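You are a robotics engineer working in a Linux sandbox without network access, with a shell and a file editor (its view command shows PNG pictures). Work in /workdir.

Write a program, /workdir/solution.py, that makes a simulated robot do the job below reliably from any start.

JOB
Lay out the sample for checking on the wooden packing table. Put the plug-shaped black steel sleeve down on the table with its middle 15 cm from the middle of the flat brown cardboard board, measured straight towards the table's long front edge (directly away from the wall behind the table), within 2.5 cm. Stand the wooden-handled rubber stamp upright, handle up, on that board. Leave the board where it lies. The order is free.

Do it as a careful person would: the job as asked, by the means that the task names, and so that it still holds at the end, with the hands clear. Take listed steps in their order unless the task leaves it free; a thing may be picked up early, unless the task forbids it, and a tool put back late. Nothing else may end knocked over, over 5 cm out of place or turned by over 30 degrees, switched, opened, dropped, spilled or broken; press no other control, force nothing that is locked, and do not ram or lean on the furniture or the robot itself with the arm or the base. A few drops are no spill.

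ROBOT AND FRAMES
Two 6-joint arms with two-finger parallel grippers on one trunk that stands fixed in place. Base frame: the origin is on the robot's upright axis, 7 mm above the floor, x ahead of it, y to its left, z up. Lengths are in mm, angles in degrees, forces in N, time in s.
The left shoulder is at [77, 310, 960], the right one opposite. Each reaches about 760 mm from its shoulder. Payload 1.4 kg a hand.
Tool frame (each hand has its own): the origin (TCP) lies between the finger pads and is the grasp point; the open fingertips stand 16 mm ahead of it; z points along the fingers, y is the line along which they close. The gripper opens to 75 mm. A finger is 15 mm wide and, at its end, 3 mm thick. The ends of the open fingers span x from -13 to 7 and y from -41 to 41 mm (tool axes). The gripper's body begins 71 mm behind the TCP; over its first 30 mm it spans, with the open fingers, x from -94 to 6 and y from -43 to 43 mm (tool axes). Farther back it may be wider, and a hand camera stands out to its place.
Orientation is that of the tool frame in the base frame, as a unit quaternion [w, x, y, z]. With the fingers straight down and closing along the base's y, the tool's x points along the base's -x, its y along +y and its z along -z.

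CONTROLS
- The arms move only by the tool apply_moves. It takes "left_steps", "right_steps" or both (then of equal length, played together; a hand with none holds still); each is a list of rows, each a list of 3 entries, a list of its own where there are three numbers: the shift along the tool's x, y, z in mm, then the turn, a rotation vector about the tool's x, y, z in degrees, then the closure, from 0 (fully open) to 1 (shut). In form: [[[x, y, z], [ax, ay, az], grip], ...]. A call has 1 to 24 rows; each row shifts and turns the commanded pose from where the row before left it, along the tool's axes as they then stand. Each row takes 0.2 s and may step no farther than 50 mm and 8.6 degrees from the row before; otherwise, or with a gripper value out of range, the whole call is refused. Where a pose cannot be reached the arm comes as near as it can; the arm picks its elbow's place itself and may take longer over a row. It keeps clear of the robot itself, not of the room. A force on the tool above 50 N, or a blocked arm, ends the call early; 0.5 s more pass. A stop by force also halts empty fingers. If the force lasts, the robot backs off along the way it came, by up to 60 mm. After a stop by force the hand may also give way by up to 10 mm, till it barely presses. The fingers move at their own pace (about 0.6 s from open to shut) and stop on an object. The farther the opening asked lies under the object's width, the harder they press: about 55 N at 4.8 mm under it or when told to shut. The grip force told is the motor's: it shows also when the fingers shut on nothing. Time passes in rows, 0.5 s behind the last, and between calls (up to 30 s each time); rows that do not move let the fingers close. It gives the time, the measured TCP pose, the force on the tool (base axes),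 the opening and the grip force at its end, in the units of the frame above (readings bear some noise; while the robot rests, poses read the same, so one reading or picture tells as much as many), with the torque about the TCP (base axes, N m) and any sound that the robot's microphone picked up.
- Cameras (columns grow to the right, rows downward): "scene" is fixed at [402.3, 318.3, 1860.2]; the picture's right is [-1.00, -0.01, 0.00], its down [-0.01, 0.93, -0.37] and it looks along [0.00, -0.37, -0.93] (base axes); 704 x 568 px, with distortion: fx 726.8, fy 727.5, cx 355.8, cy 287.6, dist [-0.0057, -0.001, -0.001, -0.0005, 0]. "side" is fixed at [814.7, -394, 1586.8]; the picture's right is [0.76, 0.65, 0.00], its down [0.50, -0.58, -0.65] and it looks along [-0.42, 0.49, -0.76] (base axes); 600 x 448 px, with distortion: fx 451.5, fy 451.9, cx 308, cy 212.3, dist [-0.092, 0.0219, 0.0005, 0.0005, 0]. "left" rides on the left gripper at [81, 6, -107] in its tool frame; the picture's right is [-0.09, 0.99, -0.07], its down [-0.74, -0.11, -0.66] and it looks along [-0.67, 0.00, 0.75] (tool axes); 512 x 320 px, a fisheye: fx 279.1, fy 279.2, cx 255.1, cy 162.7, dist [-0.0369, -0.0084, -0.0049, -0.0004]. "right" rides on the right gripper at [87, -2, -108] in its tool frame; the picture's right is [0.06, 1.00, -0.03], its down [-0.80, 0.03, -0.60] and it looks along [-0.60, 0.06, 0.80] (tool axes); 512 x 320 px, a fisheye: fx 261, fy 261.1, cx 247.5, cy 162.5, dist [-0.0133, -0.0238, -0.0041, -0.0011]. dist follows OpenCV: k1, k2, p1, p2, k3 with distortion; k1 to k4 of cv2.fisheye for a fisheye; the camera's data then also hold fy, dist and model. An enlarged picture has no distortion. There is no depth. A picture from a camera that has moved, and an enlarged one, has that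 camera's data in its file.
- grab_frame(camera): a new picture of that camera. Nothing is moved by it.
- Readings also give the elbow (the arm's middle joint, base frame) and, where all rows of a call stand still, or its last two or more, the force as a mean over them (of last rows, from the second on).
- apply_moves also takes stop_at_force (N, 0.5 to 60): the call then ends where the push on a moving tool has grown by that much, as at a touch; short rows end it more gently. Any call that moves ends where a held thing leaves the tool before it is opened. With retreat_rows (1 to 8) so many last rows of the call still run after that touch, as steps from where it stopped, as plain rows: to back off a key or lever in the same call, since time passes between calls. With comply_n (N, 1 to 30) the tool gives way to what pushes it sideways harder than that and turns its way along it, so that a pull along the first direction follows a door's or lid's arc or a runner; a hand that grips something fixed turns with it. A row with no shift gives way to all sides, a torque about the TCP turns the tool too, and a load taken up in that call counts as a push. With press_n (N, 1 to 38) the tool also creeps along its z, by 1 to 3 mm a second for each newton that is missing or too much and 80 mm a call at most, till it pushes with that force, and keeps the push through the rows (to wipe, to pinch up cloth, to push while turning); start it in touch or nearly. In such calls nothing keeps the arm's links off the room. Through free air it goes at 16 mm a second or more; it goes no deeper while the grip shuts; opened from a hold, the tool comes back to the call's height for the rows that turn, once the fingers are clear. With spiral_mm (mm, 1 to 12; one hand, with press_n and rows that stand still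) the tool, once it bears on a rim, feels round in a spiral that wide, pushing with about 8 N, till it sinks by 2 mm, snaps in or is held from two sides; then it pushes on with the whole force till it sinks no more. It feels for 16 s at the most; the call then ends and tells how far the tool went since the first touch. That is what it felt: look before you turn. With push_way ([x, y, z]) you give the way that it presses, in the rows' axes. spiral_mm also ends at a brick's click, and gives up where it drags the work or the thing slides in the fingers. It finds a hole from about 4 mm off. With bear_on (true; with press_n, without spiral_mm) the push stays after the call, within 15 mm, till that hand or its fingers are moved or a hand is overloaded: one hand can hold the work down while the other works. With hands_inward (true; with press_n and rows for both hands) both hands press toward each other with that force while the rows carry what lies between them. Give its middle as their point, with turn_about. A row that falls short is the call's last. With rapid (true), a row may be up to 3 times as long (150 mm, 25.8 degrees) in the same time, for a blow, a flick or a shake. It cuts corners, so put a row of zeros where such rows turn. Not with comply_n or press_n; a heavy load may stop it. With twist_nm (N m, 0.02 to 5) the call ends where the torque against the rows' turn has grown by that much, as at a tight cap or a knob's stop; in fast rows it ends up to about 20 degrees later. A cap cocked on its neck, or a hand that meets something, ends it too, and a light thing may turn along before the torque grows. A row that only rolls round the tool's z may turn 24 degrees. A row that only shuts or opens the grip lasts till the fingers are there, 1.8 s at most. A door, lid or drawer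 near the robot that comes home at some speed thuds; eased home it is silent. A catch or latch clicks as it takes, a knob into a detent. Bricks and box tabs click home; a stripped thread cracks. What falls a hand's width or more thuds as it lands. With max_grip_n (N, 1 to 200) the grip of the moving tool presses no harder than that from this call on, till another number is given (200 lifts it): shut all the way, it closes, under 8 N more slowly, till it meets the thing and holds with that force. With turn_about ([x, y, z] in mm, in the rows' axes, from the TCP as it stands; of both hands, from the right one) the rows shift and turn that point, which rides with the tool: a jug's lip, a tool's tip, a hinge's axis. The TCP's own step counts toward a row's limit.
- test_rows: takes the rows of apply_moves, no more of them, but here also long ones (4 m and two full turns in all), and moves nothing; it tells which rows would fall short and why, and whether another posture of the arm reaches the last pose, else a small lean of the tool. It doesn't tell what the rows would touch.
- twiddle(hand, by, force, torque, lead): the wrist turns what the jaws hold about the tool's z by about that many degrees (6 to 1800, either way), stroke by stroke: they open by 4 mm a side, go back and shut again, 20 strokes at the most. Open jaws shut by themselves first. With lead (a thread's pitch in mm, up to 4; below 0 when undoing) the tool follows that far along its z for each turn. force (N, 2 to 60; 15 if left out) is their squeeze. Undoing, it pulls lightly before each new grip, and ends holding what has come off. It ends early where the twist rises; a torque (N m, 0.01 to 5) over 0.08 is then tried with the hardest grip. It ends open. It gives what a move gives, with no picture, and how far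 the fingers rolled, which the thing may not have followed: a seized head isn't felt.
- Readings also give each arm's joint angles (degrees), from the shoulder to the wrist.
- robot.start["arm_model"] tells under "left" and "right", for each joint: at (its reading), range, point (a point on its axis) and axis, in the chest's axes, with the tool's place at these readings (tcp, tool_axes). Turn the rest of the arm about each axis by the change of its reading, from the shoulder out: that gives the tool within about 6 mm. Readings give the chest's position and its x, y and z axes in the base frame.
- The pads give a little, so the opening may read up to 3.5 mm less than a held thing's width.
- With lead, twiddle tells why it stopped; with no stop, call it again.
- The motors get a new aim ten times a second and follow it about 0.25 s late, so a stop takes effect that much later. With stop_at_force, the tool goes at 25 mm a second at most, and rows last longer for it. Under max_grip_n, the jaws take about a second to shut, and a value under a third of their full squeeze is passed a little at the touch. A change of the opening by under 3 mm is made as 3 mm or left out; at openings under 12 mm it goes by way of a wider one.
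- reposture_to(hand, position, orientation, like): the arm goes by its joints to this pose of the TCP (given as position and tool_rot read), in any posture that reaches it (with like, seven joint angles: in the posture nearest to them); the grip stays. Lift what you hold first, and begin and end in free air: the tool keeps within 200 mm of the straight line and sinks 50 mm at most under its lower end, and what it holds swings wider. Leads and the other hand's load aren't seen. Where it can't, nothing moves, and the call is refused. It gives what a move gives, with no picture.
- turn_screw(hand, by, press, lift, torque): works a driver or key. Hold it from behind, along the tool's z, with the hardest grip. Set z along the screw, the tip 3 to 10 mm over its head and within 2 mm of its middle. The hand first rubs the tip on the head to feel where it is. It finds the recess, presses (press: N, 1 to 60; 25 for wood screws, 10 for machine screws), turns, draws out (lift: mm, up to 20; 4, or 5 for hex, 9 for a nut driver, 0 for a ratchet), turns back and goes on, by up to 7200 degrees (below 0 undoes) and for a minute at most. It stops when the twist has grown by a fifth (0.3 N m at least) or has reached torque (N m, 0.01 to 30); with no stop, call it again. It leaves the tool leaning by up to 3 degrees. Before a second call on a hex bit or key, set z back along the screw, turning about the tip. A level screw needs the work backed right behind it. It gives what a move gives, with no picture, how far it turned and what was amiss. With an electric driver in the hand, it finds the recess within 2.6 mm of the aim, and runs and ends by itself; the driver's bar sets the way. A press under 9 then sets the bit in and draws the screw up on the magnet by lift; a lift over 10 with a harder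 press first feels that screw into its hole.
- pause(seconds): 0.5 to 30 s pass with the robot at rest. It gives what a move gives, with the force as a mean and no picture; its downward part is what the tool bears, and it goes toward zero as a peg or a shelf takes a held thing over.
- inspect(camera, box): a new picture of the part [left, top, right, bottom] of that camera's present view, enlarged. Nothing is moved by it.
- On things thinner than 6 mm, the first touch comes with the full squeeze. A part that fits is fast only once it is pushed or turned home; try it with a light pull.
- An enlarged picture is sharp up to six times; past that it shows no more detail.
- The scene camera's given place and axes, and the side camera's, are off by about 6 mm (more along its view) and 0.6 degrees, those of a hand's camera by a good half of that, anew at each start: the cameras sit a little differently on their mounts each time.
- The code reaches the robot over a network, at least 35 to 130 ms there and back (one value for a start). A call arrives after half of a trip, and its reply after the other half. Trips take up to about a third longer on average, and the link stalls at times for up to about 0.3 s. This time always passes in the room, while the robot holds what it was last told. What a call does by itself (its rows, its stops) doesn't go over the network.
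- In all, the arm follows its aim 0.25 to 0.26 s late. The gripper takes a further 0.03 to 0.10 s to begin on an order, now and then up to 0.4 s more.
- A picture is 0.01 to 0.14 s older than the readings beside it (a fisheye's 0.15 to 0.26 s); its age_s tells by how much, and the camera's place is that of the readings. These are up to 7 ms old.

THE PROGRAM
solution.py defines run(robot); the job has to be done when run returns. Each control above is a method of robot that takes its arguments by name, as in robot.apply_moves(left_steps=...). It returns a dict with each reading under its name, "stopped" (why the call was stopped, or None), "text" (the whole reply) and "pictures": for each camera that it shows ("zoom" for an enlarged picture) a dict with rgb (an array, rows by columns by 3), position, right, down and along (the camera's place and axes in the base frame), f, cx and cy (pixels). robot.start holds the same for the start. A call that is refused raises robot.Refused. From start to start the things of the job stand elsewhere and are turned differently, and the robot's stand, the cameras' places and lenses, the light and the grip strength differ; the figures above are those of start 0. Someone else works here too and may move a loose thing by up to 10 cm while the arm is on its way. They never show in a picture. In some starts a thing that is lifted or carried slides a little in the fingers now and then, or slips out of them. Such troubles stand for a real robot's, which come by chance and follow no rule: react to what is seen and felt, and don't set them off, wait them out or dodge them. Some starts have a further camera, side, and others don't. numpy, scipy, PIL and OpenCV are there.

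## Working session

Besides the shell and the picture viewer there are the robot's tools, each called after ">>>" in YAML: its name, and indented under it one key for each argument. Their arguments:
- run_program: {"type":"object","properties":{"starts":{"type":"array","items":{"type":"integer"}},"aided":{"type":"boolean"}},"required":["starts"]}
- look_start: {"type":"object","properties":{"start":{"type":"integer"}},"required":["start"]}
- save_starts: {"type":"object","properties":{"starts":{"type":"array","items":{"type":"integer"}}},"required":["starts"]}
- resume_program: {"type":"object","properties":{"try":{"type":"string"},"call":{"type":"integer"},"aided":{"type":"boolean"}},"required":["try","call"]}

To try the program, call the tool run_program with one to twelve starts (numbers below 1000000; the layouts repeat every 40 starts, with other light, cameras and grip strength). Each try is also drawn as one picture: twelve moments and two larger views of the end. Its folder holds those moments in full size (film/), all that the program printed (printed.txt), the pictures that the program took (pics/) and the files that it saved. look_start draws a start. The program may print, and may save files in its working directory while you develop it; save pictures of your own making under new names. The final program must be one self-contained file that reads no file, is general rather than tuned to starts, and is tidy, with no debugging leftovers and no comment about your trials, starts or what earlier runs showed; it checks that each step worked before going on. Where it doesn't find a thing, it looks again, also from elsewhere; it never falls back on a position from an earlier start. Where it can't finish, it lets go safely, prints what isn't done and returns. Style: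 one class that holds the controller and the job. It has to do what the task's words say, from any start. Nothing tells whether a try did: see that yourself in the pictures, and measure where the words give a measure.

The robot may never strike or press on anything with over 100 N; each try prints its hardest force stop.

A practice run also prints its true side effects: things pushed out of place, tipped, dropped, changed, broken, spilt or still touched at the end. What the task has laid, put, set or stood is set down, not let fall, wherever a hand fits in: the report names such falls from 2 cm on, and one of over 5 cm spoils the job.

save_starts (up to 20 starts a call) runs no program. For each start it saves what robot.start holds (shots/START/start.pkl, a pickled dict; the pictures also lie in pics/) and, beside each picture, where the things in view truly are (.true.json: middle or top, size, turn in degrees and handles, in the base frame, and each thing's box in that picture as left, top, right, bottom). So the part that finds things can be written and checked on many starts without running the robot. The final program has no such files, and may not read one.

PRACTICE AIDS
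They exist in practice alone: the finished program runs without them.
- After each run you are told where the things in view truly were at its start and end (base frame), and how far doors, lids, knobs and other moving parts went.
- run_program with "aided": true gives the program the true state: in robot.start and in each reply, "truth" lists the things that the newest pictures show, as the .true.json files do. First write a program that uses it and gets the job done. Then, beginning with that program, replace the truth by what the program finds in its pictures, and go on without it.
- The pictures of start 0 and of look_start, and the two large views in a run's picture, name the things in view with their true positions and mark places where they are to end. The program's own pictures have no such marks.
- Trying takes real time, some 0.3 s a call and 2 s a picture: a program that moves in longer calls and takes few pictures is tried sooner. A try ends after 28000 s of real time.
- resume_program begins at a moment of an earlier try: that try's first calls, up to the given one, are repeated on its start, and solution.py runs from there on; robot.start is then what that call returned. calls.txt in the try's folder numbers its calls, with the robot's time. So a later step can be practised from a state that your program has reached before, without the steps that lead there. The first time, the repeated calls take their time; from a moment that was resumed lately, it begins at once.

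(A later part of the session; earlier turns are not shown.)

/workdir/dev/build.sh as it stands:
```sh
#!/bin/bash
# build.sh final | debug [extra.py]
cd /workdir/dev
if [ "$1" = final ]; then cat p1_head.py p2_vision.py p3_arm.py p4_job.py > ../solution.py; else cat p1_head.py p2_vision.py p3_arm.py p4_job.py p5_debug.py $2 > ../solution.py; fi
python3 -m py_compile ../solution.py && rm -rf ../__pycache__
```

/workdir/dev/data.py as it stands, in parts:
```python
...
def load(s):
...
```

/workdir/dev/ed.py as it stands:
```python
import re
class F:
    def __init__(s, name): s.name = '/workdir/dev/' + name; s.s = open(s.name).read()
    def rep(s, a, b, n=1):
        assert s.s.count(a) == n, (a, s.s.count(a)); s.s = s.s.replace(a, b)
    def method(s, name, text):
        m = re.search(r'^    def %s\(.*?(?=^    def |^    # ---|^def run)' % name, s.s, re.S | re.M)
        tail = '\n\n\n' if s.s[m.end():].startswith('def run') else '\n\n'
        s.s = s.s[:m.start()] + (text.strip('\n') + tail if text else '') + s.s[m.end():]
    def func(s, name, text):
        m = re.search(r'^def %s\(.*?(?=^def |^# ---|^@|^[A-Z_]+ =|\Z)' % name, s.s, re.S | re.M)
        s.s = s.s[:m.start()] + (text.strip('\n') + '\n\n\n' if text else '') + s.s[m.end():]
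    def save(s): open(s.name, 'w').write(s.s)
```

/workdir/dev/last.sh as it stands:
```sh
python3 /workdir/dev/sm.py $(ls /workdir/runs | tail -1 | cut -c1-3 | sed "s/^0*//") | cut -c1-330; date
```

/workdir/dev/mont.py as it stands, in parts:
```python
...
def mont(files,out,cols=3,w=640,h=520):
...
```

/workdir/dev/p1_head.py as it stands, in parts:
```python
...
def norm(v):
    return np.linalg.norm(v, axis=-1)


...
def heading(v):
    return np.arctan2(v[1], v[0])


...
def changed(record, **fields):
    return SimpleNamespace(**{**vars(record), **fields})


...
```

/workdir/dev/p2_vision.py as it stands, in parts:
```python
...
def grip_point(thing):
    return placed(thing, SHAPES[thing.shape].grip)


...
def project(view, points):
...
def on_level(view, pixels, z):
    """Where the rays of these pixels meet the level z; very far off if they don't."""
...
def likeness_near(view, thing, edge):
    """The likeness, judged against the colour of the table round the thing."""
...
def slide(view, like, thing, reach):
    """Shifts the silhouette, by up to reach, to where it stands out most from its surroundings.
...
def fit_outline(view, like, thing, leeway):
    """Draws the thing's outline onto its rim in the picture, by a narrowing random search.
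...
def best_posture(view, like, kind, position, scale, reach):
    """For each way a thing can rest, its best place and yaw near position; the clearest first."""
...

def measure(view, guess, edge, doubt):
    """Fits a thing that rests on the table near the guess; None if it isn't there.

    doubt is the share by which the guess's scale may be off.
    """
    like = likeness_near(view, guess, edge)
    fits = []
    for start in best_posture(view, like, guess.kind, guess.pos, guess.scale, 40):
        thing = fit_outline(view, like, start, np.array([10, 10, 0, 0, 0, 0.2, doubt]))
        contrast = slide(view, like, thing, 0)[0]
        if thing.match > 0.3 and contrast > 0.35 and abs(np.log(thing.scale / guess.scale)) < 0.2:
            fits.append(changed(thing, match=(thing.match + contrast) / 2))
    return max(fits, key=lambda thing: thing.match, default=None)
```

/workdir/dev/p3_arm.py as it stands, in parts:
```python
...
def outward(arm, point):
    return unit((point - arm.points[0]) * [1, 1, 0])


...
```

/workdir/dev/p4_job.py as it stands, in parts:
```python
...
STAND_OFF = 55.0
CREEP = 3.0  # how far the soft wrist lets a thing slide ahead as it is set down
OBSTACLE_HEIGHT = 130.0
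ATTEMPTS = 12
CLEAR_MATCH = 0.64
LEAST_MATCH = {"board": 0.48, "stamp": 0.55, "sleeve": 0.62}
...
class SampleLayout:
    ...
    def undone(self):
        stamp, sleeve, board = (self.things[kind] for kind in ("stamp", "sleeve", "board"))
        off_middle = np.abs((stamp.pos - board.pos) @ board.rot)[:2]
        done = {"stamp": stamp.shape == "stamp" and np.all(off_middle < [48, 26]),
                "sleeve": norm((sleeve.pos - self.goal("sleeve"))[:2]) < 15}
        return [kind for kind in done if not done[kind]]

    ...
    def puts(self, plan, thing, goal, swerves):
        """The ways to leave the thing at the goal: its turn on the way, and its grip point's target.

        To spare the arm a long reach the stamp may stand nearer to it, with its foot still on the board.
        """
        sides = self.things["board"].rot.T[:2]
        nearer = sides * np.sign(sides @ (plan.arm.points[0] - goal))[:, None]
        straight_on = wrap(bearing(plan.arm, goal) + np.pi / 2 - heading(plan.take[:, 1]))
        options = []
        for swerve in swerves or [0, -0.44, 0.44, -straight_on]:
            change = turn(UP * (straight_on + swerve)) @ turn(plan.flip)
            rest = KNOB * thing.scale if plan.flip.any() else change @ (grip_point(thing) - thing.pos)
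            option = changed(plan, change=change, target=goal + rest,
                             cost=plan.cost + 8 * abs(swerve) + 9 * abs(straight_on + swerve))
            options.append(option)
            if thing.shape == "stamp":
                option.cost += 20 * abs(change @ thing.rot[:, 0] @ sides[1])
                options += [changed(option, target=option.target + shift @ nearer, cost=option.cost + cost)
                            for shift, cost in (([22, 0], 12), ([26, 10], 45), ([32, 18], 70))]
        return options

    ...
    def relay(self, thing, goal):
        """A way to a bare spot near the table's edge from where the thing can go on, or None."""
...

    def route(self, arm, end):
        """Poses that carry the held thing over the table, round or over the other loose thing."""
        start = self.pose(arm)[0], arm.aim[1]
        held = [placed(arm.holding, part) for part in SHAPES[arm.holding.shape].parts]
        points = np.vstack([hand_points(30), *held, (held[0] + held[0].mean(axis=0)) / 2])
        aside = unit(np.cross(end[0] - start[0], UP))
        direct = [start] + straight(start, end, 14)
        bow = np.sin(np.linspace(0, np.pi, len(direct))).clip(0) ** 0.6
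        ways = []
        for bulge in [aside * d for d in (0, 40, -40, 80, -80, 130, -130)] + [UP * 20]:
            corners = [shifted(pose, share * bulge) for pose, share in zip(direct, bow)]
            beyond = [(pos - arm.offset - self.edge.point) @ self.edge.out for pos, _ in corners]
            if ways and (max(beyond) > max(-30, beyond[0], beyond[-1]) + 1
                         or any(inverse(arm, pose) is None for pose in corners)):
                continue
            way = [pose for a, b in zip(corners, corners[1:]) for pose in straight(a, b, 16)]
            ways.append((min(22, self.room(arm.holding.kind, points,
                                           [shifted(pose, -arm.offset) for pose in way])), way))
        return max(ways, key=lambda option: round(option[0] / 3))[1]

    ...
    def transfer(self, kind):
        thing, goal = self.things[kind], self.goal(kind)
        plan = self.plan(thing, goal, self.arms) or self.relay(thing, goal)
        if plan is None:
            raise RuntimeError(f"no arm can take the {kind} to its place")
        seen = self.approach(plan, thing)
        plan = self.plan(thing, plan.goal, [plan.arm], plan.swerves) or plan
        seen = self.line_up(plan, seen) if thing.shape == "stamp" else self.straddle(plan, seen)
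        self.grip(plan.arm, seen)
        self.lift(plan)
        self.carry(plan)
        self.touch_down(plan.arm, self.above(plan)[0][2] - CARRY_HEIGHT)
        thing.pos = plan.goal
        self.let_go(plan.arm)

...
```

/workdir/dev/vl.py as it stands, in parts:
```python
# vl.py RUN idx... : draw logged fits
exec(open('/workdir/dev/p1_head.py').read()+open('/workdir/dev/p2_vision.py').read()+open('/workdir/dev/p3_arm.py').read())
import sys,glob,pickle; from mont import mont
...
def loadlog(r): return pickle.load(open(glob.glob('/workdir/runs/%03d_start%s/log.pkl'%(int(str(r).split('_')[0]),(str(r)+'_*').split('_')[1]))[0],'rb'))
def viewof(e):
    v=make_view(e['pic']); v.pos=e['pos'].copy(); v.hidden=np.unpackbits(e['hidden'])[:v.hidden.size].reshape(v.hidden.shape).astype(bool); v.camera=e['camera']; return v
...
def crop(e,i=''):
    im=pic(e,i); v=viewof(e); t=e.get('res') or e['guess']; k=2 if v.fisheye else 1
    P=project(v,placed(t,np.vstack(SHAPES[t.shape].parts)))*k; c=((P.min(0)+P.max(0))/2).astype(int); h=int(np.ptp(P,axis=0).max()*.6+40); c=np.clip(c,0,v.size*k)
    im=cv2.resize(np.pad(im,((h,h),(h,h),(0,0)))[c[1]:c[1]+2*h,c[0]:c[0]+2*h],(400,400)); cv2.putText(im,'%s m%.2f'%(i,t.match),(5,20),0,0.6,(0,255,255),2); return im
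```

```bash
cd /workdir/dev && cat > t26.py <<'E'
from vl import *
ims=[]
for r in ('32_37','32_77'):
    L=loadlog(r); seen=set(); n=0
    for i,e in enumerate(L):
        if e.get('op')!='examine' or e['guess'].kind!='sleeve': continue
        q=e['truth']['steel sleeve']
        if norm(e['guess'].pos[:2]-q['centre'][:2])>60 or q['centre'][0]>560: continue
        key=(e['camera'],e['table_z']!=885)
        if key in seen: continue
        seen.add(key); v=viewof(e); g=e['guess']; like=likeness_near(v,g,e['edge'])
        st=best_posture(v,like,'sleeve',g.pos,g.scale,40)[0]; t=fit_outline(v,like,st,np.array([10,10,0,0,0,.2,.02])); c=slide(v,like,t,0)[0]
        print(r,i,key,'start %.2f edge %.2f contrast %.2f'%(st.match,t.match,c),t.pos,np.degrees(heading(t.rot[:,0])))
        e=dict(e,guess=st,res=t); ims.append(crop(e,'%s:%d'%(r,i)))
        e['pic']=dict(e['pic'],rgb=np.dstack([np.clip((like+.7)*100,0,255).astype(np.uint8)]*3)); ims.append(crop(e,'like'))
mont(ims,'/tmp/o.png',4,400,400)
E
python3 t26.py; ls /workdir/runs/*/log.pkl | wc -l; nproc
```

```text
32_37 3 ('scene', False) start 0.49 edge 0.57 contrast 0.50 [541.64 225.83 885.  ] 21.706658793252863
32_37 11 ('side', False) start 0.47 edge 0.53 contrast 0.45 [531.97 200.33 885.  ] 21.96339902297742
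32_37 34 ('left', False) start 0.47 edge 0.61 contrast 0.48 [539.44 221.04 885.  ] 24.769239667977146
32_37 319 ('scene', np.True_) start 0.50 edge 0.58 contrast 0.50 [530.43 217.94 915.94] 21.598030030337352
32_37 326 ('side', np.True_) start 0.47 edge 0.55 contrast 0.44 [528.9  214.39 915.94] 21.403356969230916
32_37 348 ('left', np.True_) start 0.47 edge 0.61 contrast 0.48 [511.17 216.57 915.94] 24.766752626571147
32_77 3 ('scene', False) start 0.49 edge 0.55 contrast 0.53 [544.42 233.98 885.  ] 21.671275638680157
32_77 9 ('side', False) start 0.53 edge 0.49 contrast 0.52 [513.67 206.87 885.  ] 23.833605347114823
32_77 29 ('left', False) start 0.55 edge 0.37 contrast 0.53 [534.7  221.47 885.  ] 24.48271389801799
32_77 250 ('scene', np.True_) start 0.50 edge 0.54 contrast 0.54 [539.5  218.15 920.49] 21.64202078480857
75
2
```

View /tmp/o.png

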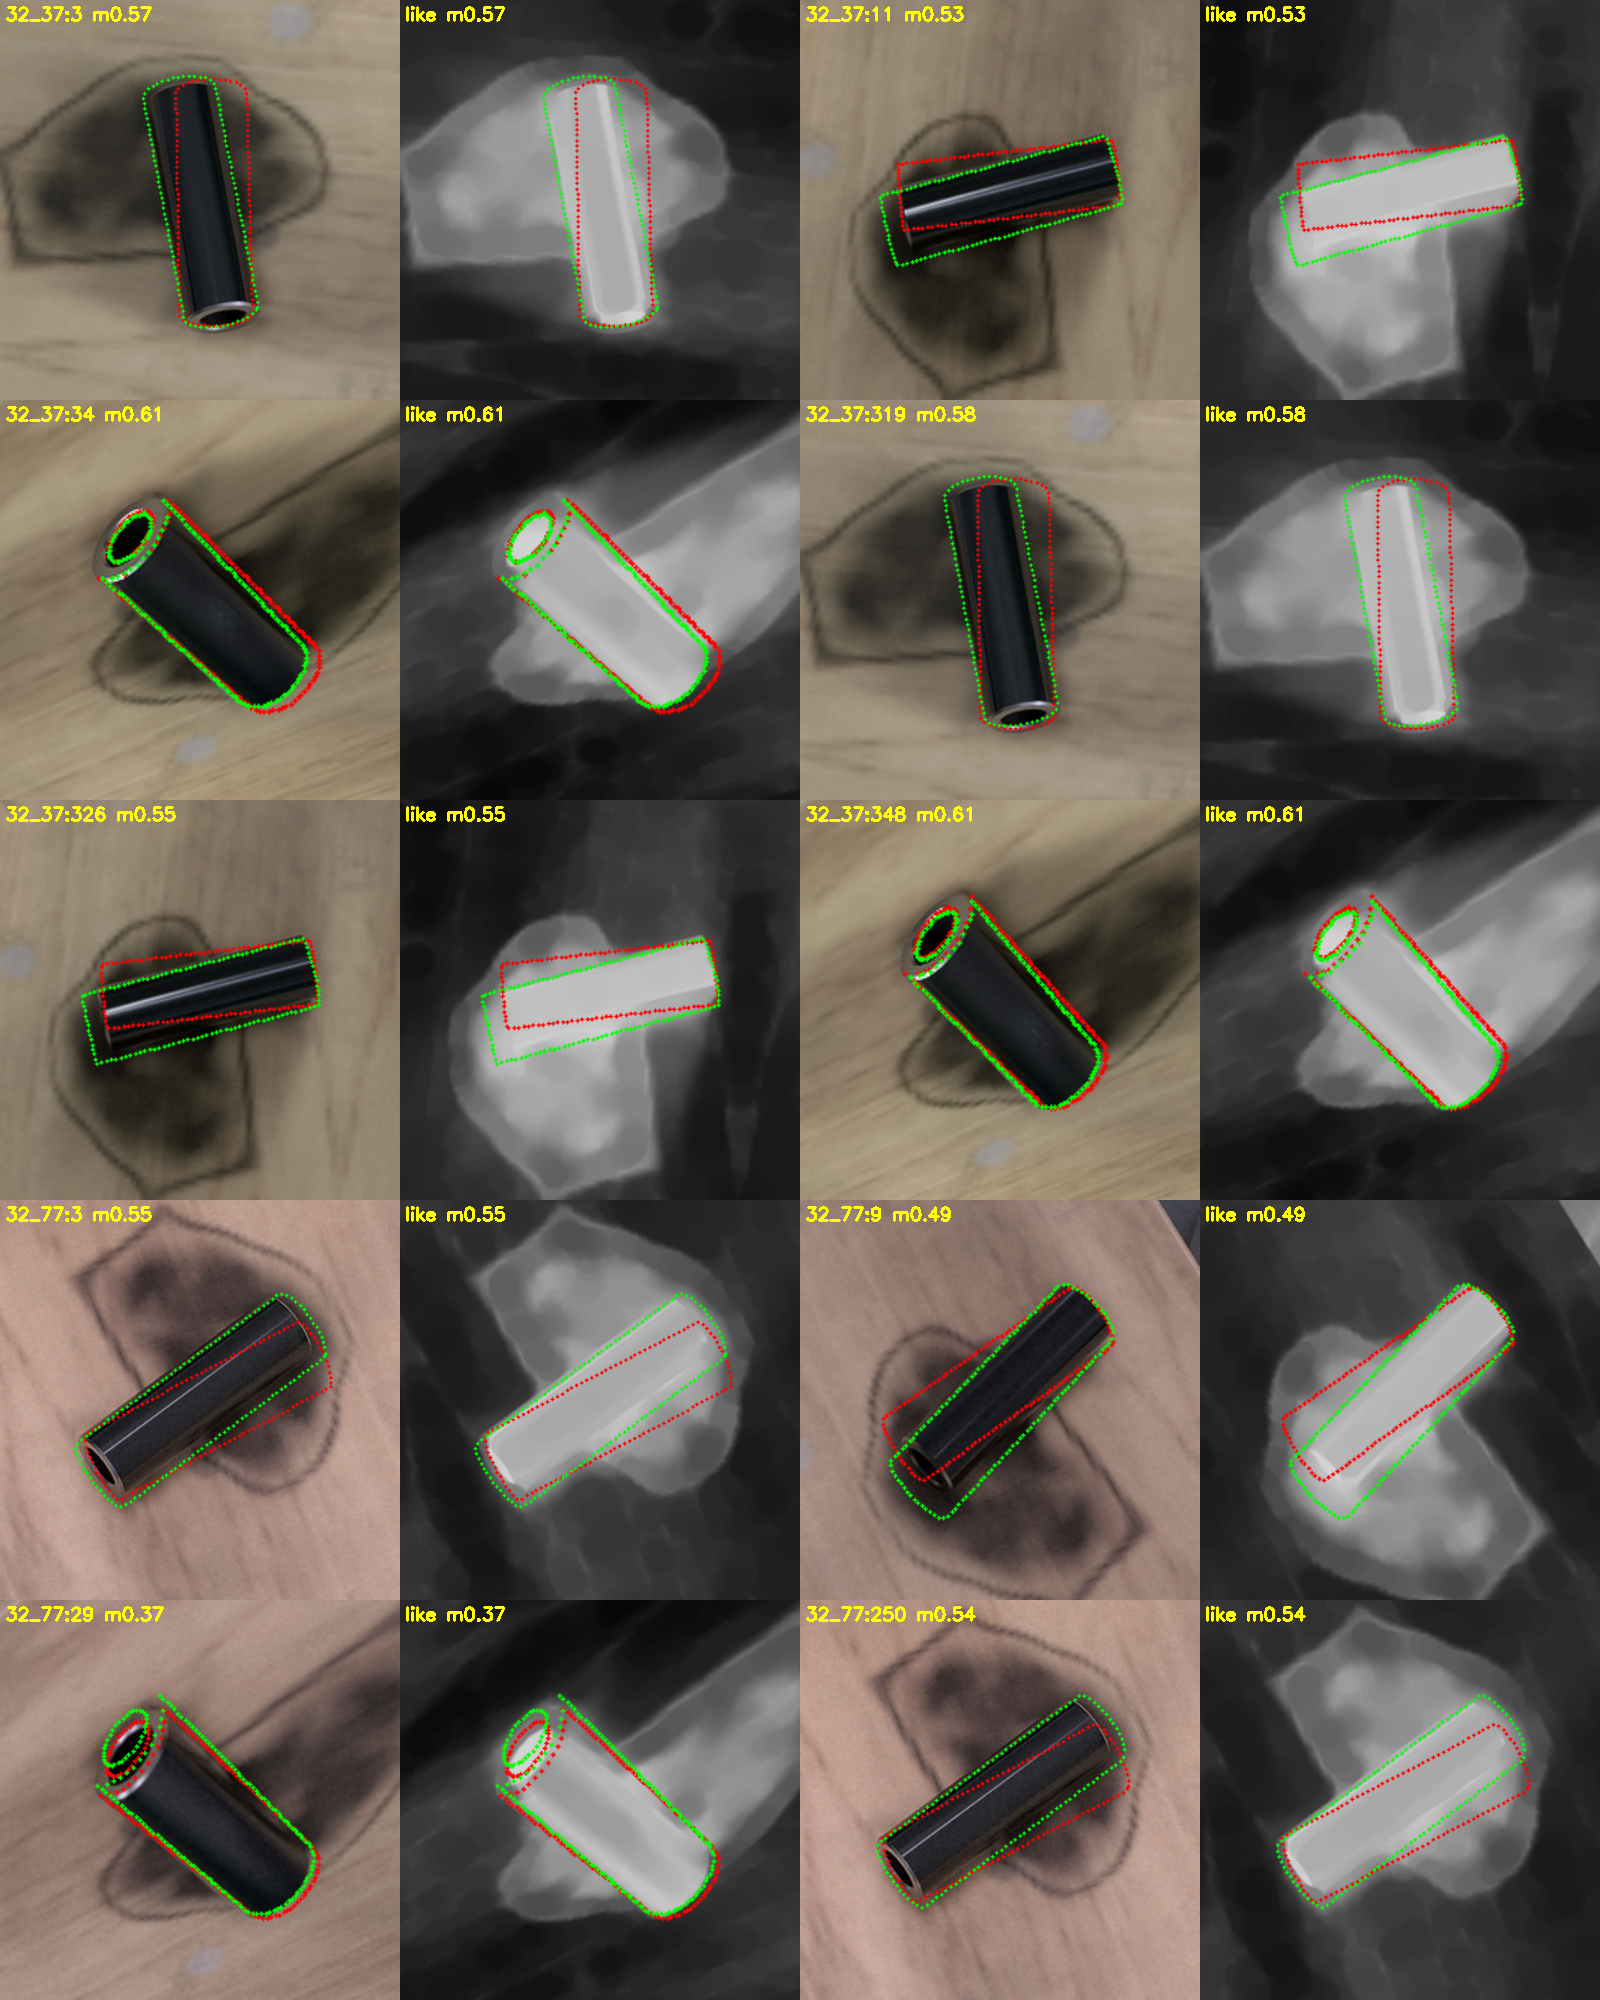

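```bash
cd /workdir/dev && cat > t27.py <<'E'
from vl import *
import os
if not os.path.exists('/tmp/sl.pkl'):
    S=[]
    for f in sorted(glob.glob('/workdir/runs/*/log.pkl')):
        r=f.split('/')[-2]
        if int(r[:3])<12: continue
        L=pickle.load(open(f,'rb')); seen=set()
        for i,e in enumerate(L):
            if e.get('op')!='examine' or e['guess'].kind!='sleeve' or 'steel sleeve' not in e['truth']: continue
            key=(e['camera'],*np.round(e['guess'].pos[:2]/50))
            if key in seen: continue
            seen.add(key); S.append((r[1:3]+'_'+r[9:]+':%d'%i,e))
    pickle.dump(S,open('/tmp/sl.pkl','wb'))
S=pickle.load(open('/tmp/sl.pkl','rb')); R=[]
for n,e in S:
    v=viewof(e); g=e['guess']; like=likeness_near(v,g,e['edge']); row=[]
    for lk in (like,np.clip(2*like-1.45,-.7,1.7)):
        st=best_posture(v,lk,'sleeve',g.pos,g.scale,40)[0]; t=fit_outline(v,lk,st,np.array([10,10,0,0,0,.2,.02])); c=slide(v,lk,t,0)[0]
        row+=[t.match,c]; 
        if lk is like: t0=t
    q=np.array(e['truth']['steel sleeve']['centre']); true=norm(on_level(v,project(v,grip_point(t0)),q[2])[0]-q)<55
    R.append((n,e['camera'],true,np.array(row),norm(t.pos-t0.pos)))
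pickle.dump(R,open('/tmp/slr.pkl','wb'))
T=[r for r in R if r[2]]; F=[r for r in R if not r[2]]; print(len(T),len(F))
for r in sorted(T,key=lambda r:r[3][:2].mean())[:24]: print('T',r[0],r[1],r[3],'%.2f %.2f d%.0f'%(r[3][:2].mean(),r[3][2:].mean(),r[4]))
for r in sorted(F,key=lambda r:-max(r[3][:2].mean(),r[3][2:].mean()))[:14]: print('F',r[0],r[1],r[3],'%.2f %.2f'%(r[3][:2].mean(),r[3][2:].mean()))
E
time python3 t27.py
```

```text
152 120
T 32_77:65 right [0.23 0.34 0.41 0.24] 0.28 0.32 d37
T 32_77:149 right [0.24 0.37 0.4  0.25] 0.30 0.33 d37
T 32_37:133 left [0.26 0.39 0.67 0.5 ] 0.33 0.59 d38
T 32_37:172 right [0.35 0.37 0.38 0.41] 0.36 0.39 d32
T 32_37:75 right [0.37 0.35 0.3  0.4 ] 0.36 0.35 d37
T 20_63:30 right [0.4  0.45 0.34 0.31] 0.42 0.32 d42
T 32_77:29 left [0.37 0.53 0.72 0.47] 0.45 0.59 d5
T 18_143:11 side [0.37 0.54 0.68 0.63] 0.46 0.65 d6
T 21_58:18 side [0.53 0.44 0.61 0.66] 0.49 0.64 d7
T 32_37:11 side [0.53 0.45 0.64 0.67] 0.49 0.66 d0
T 32_77:9 side [0.49 0.52 0.55 0.67] 0.51 0.61 d0
T 32_37:3 scene [0.57 0.5  0.69 0.63] 0.53 0.66 d1
T 32_77:250 scene [0.54 0.54 0.63 0.54] 0.54 0.59 d1
T 32_77:3 scene [0.55 0.53 0.59 0.53] 0.54 0.56 d3
T 32_37:348 left [0.61 0.48 0.66 0.5 ] 0.54 0.58 d0
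T 32_37:34 left [0.61 0.48 0.44 0.49] 0.54 0.46 d4
T 20_63:10 side [0.48 0.61 0.66 0.59] 0.54 0.62 d5
T 32_117:26 side [0.63 0.5  0.66 0.65] 0.56 0.66 d0
T 21_58:69 right [0.64 0.5  0.39 0.44] 0.57 0.41 d5
T 21_58:34 left [0.63 0.55 0.67 0.45] 0.59 0.56 d0
T 20_63:120 scene [0.59 0.6  0.64 0.44] 0.59 0.54 d0
T 26_160:28 scene [0.71 0.57 0.75 0.5 ] 0.64 0.62 d0
T 20_63:3 scene [0.68 0.6  0.72 0.41] 0.64 0.57 d1
T 18_140:3 scene [0.65 0.64 0.81 0.61] 0.65 0.71 d2
F 20_41:23 left [0.74 0.5  0.73 0.17] 0.62 0.45
F 20_44:21 left [0.7  0.54 0.29 0.06] 0.62 0.17
F 20_63:79 right [0.62 0.47 0.54 0.13] 0.55 0.34
F 21_58:162 right [0.47 0.61 0.64 0.27] 0.54 0.46
F 20_63:48 right [0.51 0.55 0.   0.07] 0.53 0.04
F 32_77:4 scene [0.56 0.45 0.   0.08] 0.51 0.04
F 32_77:251 scene [0.54 0.46 0.   0.07] 0.50 0.04
F 32_37:60 scene [0.37 0.6  0.41 0.14] 0.49 0.28
F 21_58:85 right [0.38 0.57 0.57 0.36] 0.48 0.46
F 18_143:13 side [0.51 0.44 0.38 0.11] 0.48 0.25
F 18_143:12 side [0.51 0.43 0.46 0.09] 0.47 0.28
F 26_160:5 scene [0.38 0.54 0.38 0.03] 0.46 0.20
F 32_37:97 right [0.32 0.59 0.46 0.26] 0.46 0.36
F 13_47:4 scene [0.49 0.42 0.32 0.28] 0.45 0.30
real	0m57.266s
user	0m46.008s
sys	0m3.542s
```

```bash
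cd /workdir/dev && python3 - <<'E'
from ed import F
f=F('p2_vision.py')
f.func('measure','''
def measure(view, guess, edge, doubt):
    """Fits a thing that rests on the table near the guess; None if it isn't there.

    doubt is the share by which the guess's scale may be off. On a dark stain only the sleeve's
    deepest black stands out; as little else is so black, a fit to that earns some credit.
    """
    def fits_to(like, credit):
        for start in best_posture(view, like, guess.kind, guess.pos, guess.scale, 40):
            thing = fit_outline(view, like, start, np.array([10, 10, 0, 0, 0, 0.2, doubt]))
            contrast = slide(view, like, thing, 0)[0]
            if thing.match > 0.3 and contrast > 0.35 and abs(np.log(thing.scale / guess.scale)) < 0.2:
                yield changed(thing, match=(thing.match + contrast) / 2 + credit)

    plain = likeness_near(view, guess, edge)
    fits = list(fits_to(plain, 0.0))
    if guess.kind == "sleeve" and all(thing.match < 0.72 for thing in fits):
        fits += fits_to(np.maximum(2 * plain - 1.45, -0.7), 0.1)
    return max(fits, key=lambda thing: thing.match, default=None)
''')
f.save()
f=F('p4_job.py')
f.rep('CREEP = 3.0 ','CREEP = 5.0 ')
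f.rep('OBSTACLE_HEIGHT = 130.0\n','OBSTACLE_HEIGHT = 130.0\nCAMERA_ERROR = 15.0\n')
f.rep('self.goal("sleeve"))[:2]) < 15}','self.goal("sleeve"))[:2]) < 13}')
f.rep('''    def route(self, arm, end):''','''    def choose(self, thing):
        """The plan for a thing. Where there is none, the fixed camera may overstate the distances."""
        goal = self.goal(thing.kind)
        for _ in range(2):
            plan = self.plan(thing, goal, self.arms) or self.relay(thing, goal)
            if plan:
                return plan
            for arm in self.arms:
                arm.offset = -CAMERA_ERROR * outward(arm, goal)
        raise RuntimeError(f"no arm can take the {thing.kind} to its place")

    def route(self, arm, end):''')
f.rep('''        thing, goal = self.things[kind], self.goal(kind)
        plan = self.plan(thing, goal, self.arms) or self.relay(thing, goal)
        if plan is None:
            raise RuntimeError(f"no arm can take the {kind} to its place")
''','''        thing = self.things[kind]
        plan = self.choose(thing)
''')
f.save()
E
./build.sh debug && cat > t28.py <<'E'
from vl import *
S=pickle.load(open('/tmp/sl.pkl','rb')); T=[];F=[]
for n,e in S:
    v=viewof(e); t=measure(v,e['guess'],e['edge'],.02)
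    if not t: continue
    q=np.array(e['truth']['steel sleeve']['centre']); (T if norm(on_level(v,project(v,grip_point(t)),q[2])[0]-q)<55 else F).append((round(t.match,2),n,e['camera']))
print(sorted(x for x in T if x[2] in('scene','side'))[:8]); print(sorted(F)[-8:])
E
python3 t28.py
```

```text
[(0.64, '20_63:120', 'scene'), (0.66, '32_77:3', 'scene'), (0.67, '20_63:3', 'scene'), (0.68, '18_143:4', 'scene'), (0.69, '32_77:250', 'scene'), (0.71, '32_77:9', 'side'), (0.72, '12_25:3', 'scene'), (0.72, '17_21:16', 'scene')]
[(0.53, '32_37:328', 'side'), (0.54, '18_143:65', 'side'), (0.54, '21_58:162', 'right'), (0.54, '32_37:27', 'side'), (0.55, '20_63:79', 'right'), (0.56, '21_58:85', 'right'), (0.62, '20_41:23', 'left'), (0.62, '20_44:21', 'left')]
```

>>> run_program:
  starts: [37,77,157,78]
  aided: true

```text
start 37: the program ran to its end; ended at 153 s after 138 calls; force stops 0; side effects: none; picture: runs/033_start37/film.png
truly, at the start (base frame, mm): steel sleeve middle [522.0, 214.0, 933.0], turned -158.0 degrees; packing table top top [802.0, 123.0, 921.0], turned -87.0 degrees; rubber stamp middle [468.0, -144.0, 962.0], turned -88.0 degrees; cardboard offcut middle [758.0, 83.0, 924.0], turned 93.0 degrees; cardboard crumb middle [556.0, -293.0, 923.0], turned -146.0 degrees; cardboard crumb middle [608.0, -280.0, 923.0], turned -99.0 degrees; cardboard crumb middle [649.0, -214.0, 923.0], turned -140.0 degrees; cardboard crumb middle [674.0, -255.0, 923.0], turned 104.0 degrees; cardboard crumb middle [653.0, -131.0, 923.0], turned 98.0 degrees; cardboard crumb middle [675.0, -172.0, 923.0], turned -140.0 degrees; batch card middle [652.0, -509.0, 922.0], turned -110.0 degrees
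truly, at the end (base frame, mm): steel sleeve middle [609.0, 74.0, 934.0], turned 159.0 degrees; packing table top top [802.0, 123.0, 921.0], turned -87.0 degrees; rubber stamp middle [740.0, 115.0, 967.0], turned -82.0 degrees; cardboard offcut middle [758.0, 83.0, 924.0], turned 93.0 degrees; cardboard crumb middle [556.0, -293.0, 923.0], turned -146.0 degrees; cardboard crumb middle [608.0, -280.0, 923.0], turned -99.0 degrees

start 77: the program ran to its end; ended at 158 s after 117 calls; force stops 0; side effects: none; picture: runs/033_start77/film.png
truly, at the start (base frame, mm): steel sleeve middle [522.0, 214.0, 933.0], turned -158.0 degrees; packing table top top [802.0, 123.0, 921.0], turned -87.0 degrees; rubber stamp middle [468.0, -144.0, 962.0], turned -88.0 degrees; cardboard offcut middle [758.0, 83.0, 924.0], turned 93.0 degrees; cardboard crumb middle [556.0, -293.0, 923.0], turned -146.0 degrees; cardboard crumb middle [608.0, -280.0, 923.0], turned -99.0 degrees; cardboard crumb middle [649.0, -214.0, 923.0], turned -140.0 degrees; cardboard crumb middle [674.0, -255.0, 923.0], turned 104.0 degrees; cardboard crumb middle [653.0, -131.0, 923.0], turned 98.0 degrees; cardboard crumb middle [675.0, -172.0, 923.0], turned -140.0 degrees; batch card middle [652.0, -509.0, 922.0], turned -110.0 degrees
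truly, at the end (base frame, mm): steel sleeve middle [611.0, 80.0, 934.0], turned 159.0 degrees; packing table top top [802.0, 123.0, 921.0], turned -87.0 degrees; rubber stamp middle [736.0, 110.0, 967.0], turned -84.0 degrees; cardboard offcut middle [758.0, 83.0, 924.0], turned 93.0 degrees; cardboard crumb middle [556.0, -293.0, 923.0], turned -146.0 degrees; cardboard crumb middle [608.0, -280.0, 923.0], turned -99.0 degrees

start 157: the program ran to its end; ended at 185 s after 174 calls; force stops 0; side effects: none; picture: runs/033_start157/film.png
truly, at the start (base frame, mm): steel sleeve middle [522.0, 214.0, 933.0], turned -158.0 degrees; packing table top top [802.0, 123.0, 921.0], turned -87.0 degrees; rubber stamp middle [468.0, -144.0, 962.0], turned -88.0 degrees; cardboard offcut middle [758.0, 83.0, 924.0], turned 93.0 degrees; cardboard crumb middle [556.0, -293.0, 923.0], turned -146.0 degrees; cardboard crumb middle [608.0, -280.0, 923.0], turned -99.0 degrees; cardboard crumb middle [649.0, -214.0, 923.0], turned -140.0 degrees; cardboard crumb middle [674.0, -255.0, 923.0], turned 104.0 degrees; cardboard crumb middle [653.0, -131.0, 923.0], turned 98.0 degrees; cardboard crumb middle [675.0, -172.0, 923.0], turned -140.0 degrees; batch card middle [652.0, -509.0, 922.0], turned -110.0 degrees; shop scale tare button middle [519.0, 671.0, 988.0], slid to -0.0 (shut 0.0, open 2.0)
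truly, at the end (base frame, mm): steel sleeve middle [613.0, 73.0, 934.0], turned 156.0 degrees; packing table top top [802.0, 123.0, 921.0], turned -87.0 degrees; rubber stamp middle [734.0, 111.0, 967.0], turned -83.0 degrees; cardboard offcut middle [758.0, 83.0, 924.0], turned 93.0 degrees; cardboard crumb middle [556.0, -293.0, 923.0], turned -146.0 degrees; cardboard crumb middle [608.0, -280.0, 923.0], turned -99.0 degrees
truly, parts that move: shop scale tare button slides from 0 (shut) to 2 (open) mm: -0 at the start, -0 to -0 on the way, -0 at the end

start 78: the program ran to its end; ended at 130 s after 121 calls; force stops 0; side effects: none; picture: runs/033_start78/film.png
truly, at the start (base frame, mm): steel sleeve middle [497.0, 46.0, 845.0], turned -175.0 degrees; packing table top top [684.0, -121.0, 834.0], turned -94.0 degrees; rubber stamp middle [396.0, -367.0, 871.0], turned 97.0 degrees; cardboard offcut middle [766.0, -185.0, 836.0], turned 86.0 degrees; shop scale tare button middle [492.0, 385.0, 895.0], slid to -0.0 (shut 0.0, open 2.0); cardboard crumb middle [521.0, -333.0, 835.0], turned 91.0 degrees; cardboard crumb middle [416.0, -469.0, 836.0], turned -153.0 degrees; cardboard crumb middle [509.0, -408.0, 835.0], turned -147.0 degrees; cardboard crumb middle [464.0, -463.0, 836.0], turned -106.0 degrees; cardboard crumb middle [537.0, -373.0, 836.0], turned -147.0 degrees; cardboard crumb middle [527.0, -448.0, 835.0], turned 97.0 degrees; shop scale middle [640.0, 369.0, 1034.0], turned -119.0 degrees; batch card middle [428.0, -638.0, 835.0], turned -109.0 degrees
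truly, at the end (base frame, mm): steel sleeve middle [623.0, -164.0, 845.0], turned -175.0 degrees; packing table top top [684.0, -121.0, 834.0], turned -94.0 degrees; rubber stamp middle [767.0, -180.0, 875.0], turned 93.0 degrees; cardboard offcut middle [771.0, -183.0, 836.0], turned 86.0 degrees; cardboard crumb middle [416.0, -469.0, 836.0], turned -153.0 degrees; cardboard crumb middle [464.0, -463.0, 836.0], turned -106.0 degrees; cardboard crumb middle [521.0, -333.0, 835.0], turned 91.0 degrees; cardboard crumb middle [509.0, -408.0, 835.0], turned -147.0 degrees; cardboard crumb middle [537.0, -373.0, 836.0], turned -147.0 degrees; cardboard crumb middle [527.0, -448.0, 835.0], turned 97.0 degrees
truly, parts that move: shop scale tare button slides from 0 (shut) to 2 (open) mm: -0 at the start, -0 to -0 on the way, -0 at the end
```

```bash
cd /workdir && bash dev/last.sh
```

```text
== 033_start157
SURVEY c17 scene dz -4 dout 0.3 | board (-3 -8) m0.73 | stamp (1 -9) m0.89 | sleeve (4 -13) m0.71 sl.err (-80 134) st.err (-212 299)
   c22 stamp left pitch 66 az -23 turn 5 nudge 28 cost 210 | .82 .67 .70 .75 .75 .74(-0 0 1) H.76(-2 -0 0)f23 H.78(-2 -0 0)f25 H.78(-2 -0 0)f25 H.80(-2 0 0)f40 H.79(-2 -0 0)f30 H.75(-3 -0 1)f33 H.74(-6 0 4)f34 H.77(-6 0 3)f37 B.74(5 -4 -2) T-32(2 -1) foot 5 tilt 0
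S m0.81 m0.73 m0.70 sl.err (-83 136) st.err (30 21)
   c75 sleeve left pitch 39 az 22 turn -45 cost 59 | .68 .74 .75 T-29(-2 0) .70(2 -3 5) H.67(3 -7 7)f25 H.78(5 -11 9)f31 H.69(7 -10 6)f30 H.75(7 -10 7)f30 T-31(3 -1) foot 0 tilt 1
S m0.82 m0.81 m0.96 sl.err (4 13) st.err (30 21)
   c130 sleeve left pitch 39 az -23 turn 0 short 18 cost 64 | .78 .80 .79 T-22(-0 1) .67(-12 -0 17) H.66(-7 0 12)f24 held #55 sleeve FAIL T-32(4 -1) foot -1 tilt 7
S m0.82 m0.81 m0.97 sl.err (5 -2) st.err (30 21)
Done.
RESULT t 183 sleeve err 5 stamp (29 23) relyaw 4.0 tilt 0
== 033_start37
SURVEY c11 scene dz -8 dout -0.9 | board (11 -0) m0.63 | stamp (4 -6) m0.81 | sleeve (8 4) m0.76 sl.err (-89 141) st.err (-222 306)
   c16 stamp left pitch 68 az -23 turn 5 nudge 37 cost 232 | .82 .71 .73 .74 .72 .73(-1 -0 -0) H.72(-2 -1 -1)f22 H.77(-2 -1 -1)f26 H.77(-2 -1 -0)f23 H.86(-6 0 4)f39 H.85(-6 0 4)f30 H.84(-6 0 3)f31 H.82(-6 0 3)f31 H.82(-6 0 3)f37 B.71(-4 -10 -2) H.87(-5 0 3)f20 B.63(1 -3 0) T-16(1 -0) foot 5 tilt 1
S m0.65 m0.81 m0.84 sl.err (-88 142) st.err (32 13)
   c70 sleeve left pitch 39 az 21 turn -43 cost 61 | .74 .76 .76 T-34(-1 1) .66(2 -1 4) H.70(4 0 0)f25 H.67(6 3 6)f28 H.67(8 3 5)f31 H.69(8 3 3)f29 H.65(8 3 2)f33 H.66(8 4 3)f29 H.65(8 3 3)f33 H.69(9 3 4)f33 T-35(3 -1) foot 0 tilt 1
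  ** moved steel sleeve (608 69 934) (609 74 934) yaw 159.0 159.0 tilt 20
S m0.66 m0.80 m0.93 sl.err (-3 -4) st.err (32 14)
Done.
RESULT t 151 sleeve err 1 stamp (33 16) relyaw 5.0 tilt 0
== 033_start77
SURVEY c9 scene dz -0 dout -0.4 | board (17 5) m0.66 | stamp (13 4) m0.85 | sleeve (19 5) m0.66 sl.err (-84 138) st.err (-214 303)
   c14 stamp left pitch 68 az -21 turn 5 nudge 28 cost 216 | c9 stamp left pitch 68 az -21 turn 5 nudge 28 cost 210 | c9 stamp None 3.3s | c9 stamp left pitch 56 az -21 turn 26 cost 74 | c9 stamp None 1.7s | c9 stamp right pitch 36 az -4 turn -17 cost 50 | c9 stamp None 1.7s | c9 stamp right pitch 32 az -4 turn -11 cost 43 | c9 
S m0.76 m0.72 m0.76 sl.err (-84 138) st.err (30 19)
   c65 sleeve left pitch 39 az 22 turn -43 cost 59 | .74 .77 .74 T-33(0 1) sight #27 sleeve FAIL H.75(3 0 3)f25 H.70(7 0 5)f26 H.70(8 1 5)f28 held #31 sleeve FAIL T-30(3 -1) foot 0 tilt 1
S m0.76 m0.80 m0.92 sl.err (1 4) st.err (30 19)
Done.
RESULT t 157 sleeve err 6 stamp (28 21) relyaw 3.0 tilt 0
== 033_start78
SURVEY c8 scene dz -3 dout 0.2 | board (2 2) m0.70 | stamp (2 1) m0.86 | sleeve (0 1) m0.76 sl.err (-121 220) st.err (-208 357)
   c12 stamp right pitch 64 az 14 turn -5 cost 129 | .87 .86 .86 .89 .88(-2 1 2) H.88(-1 -1 1)f26 H.88(-1 -0 0)f28 H.93(-1 -0 1)f27 H.85(-1 -0 0)f32 H.86(-1 0 0)f27 H.88(-1 0 0)f27 H.95(-1 0 1)f29 H.96(-1 0 1)f27 H.96(-1 -0 1)f29 B.82(7 4 3) H.96(-1 -0 0)f26 B.83(1 0 0) T-21(4 1) foot 4 tilt 1
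S m0.79 m0.91 m0.89 sl.err (-126 218) st.err (1 4)
   c66 sleeve right pitch 36 az 5 turn 0 cost 37 | .82 .86 .85 T-23(-1 -1) .86(2 0 8) H.94(5 -0 7)f25 H.94(5 -0 7)f20 H.92(4 0 7)f23 H.92(4 0 7)f24 H.95(4 0 7)f37 H.92(5 -0 7)f29 T-31(8 2) foot -1 tilt 2
S m0.80 m0.92 m0.93 sl.err (1 9) st.err (1 4)
Done.
RESULT t 128 sleeve err 9 stamp (3 4) relyaw 7.0 tilt 0
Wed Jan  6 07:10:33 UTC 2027
```

```bash
cd /workdir/dev && python3 - <<'E'
from ed import F
f=F('p4_job.py')
f.rep('(([22, 0], 12), ([26, 10], 45), ([32, 18], 70))','(([22, 0], 12), ([24, 8], 40), ([28, 15], 70))')
f.save()
E
./build.sh final && md5sum ../solution.py && ls ../runs/029_start28 && for f in ../runs/029_start28/*.json ../runs/029_start28/re*.txt; do [ -f $f ] && head -c 500 $f; done; tail -3 ../solution.py
```

```text
6d880005b7a36ed3e4243689d8348622  ../solution.py
calls.txt
film
film.png
pics
printed.txt
solution.py

def run(robot):
    SampleLayout(robot).run()
```

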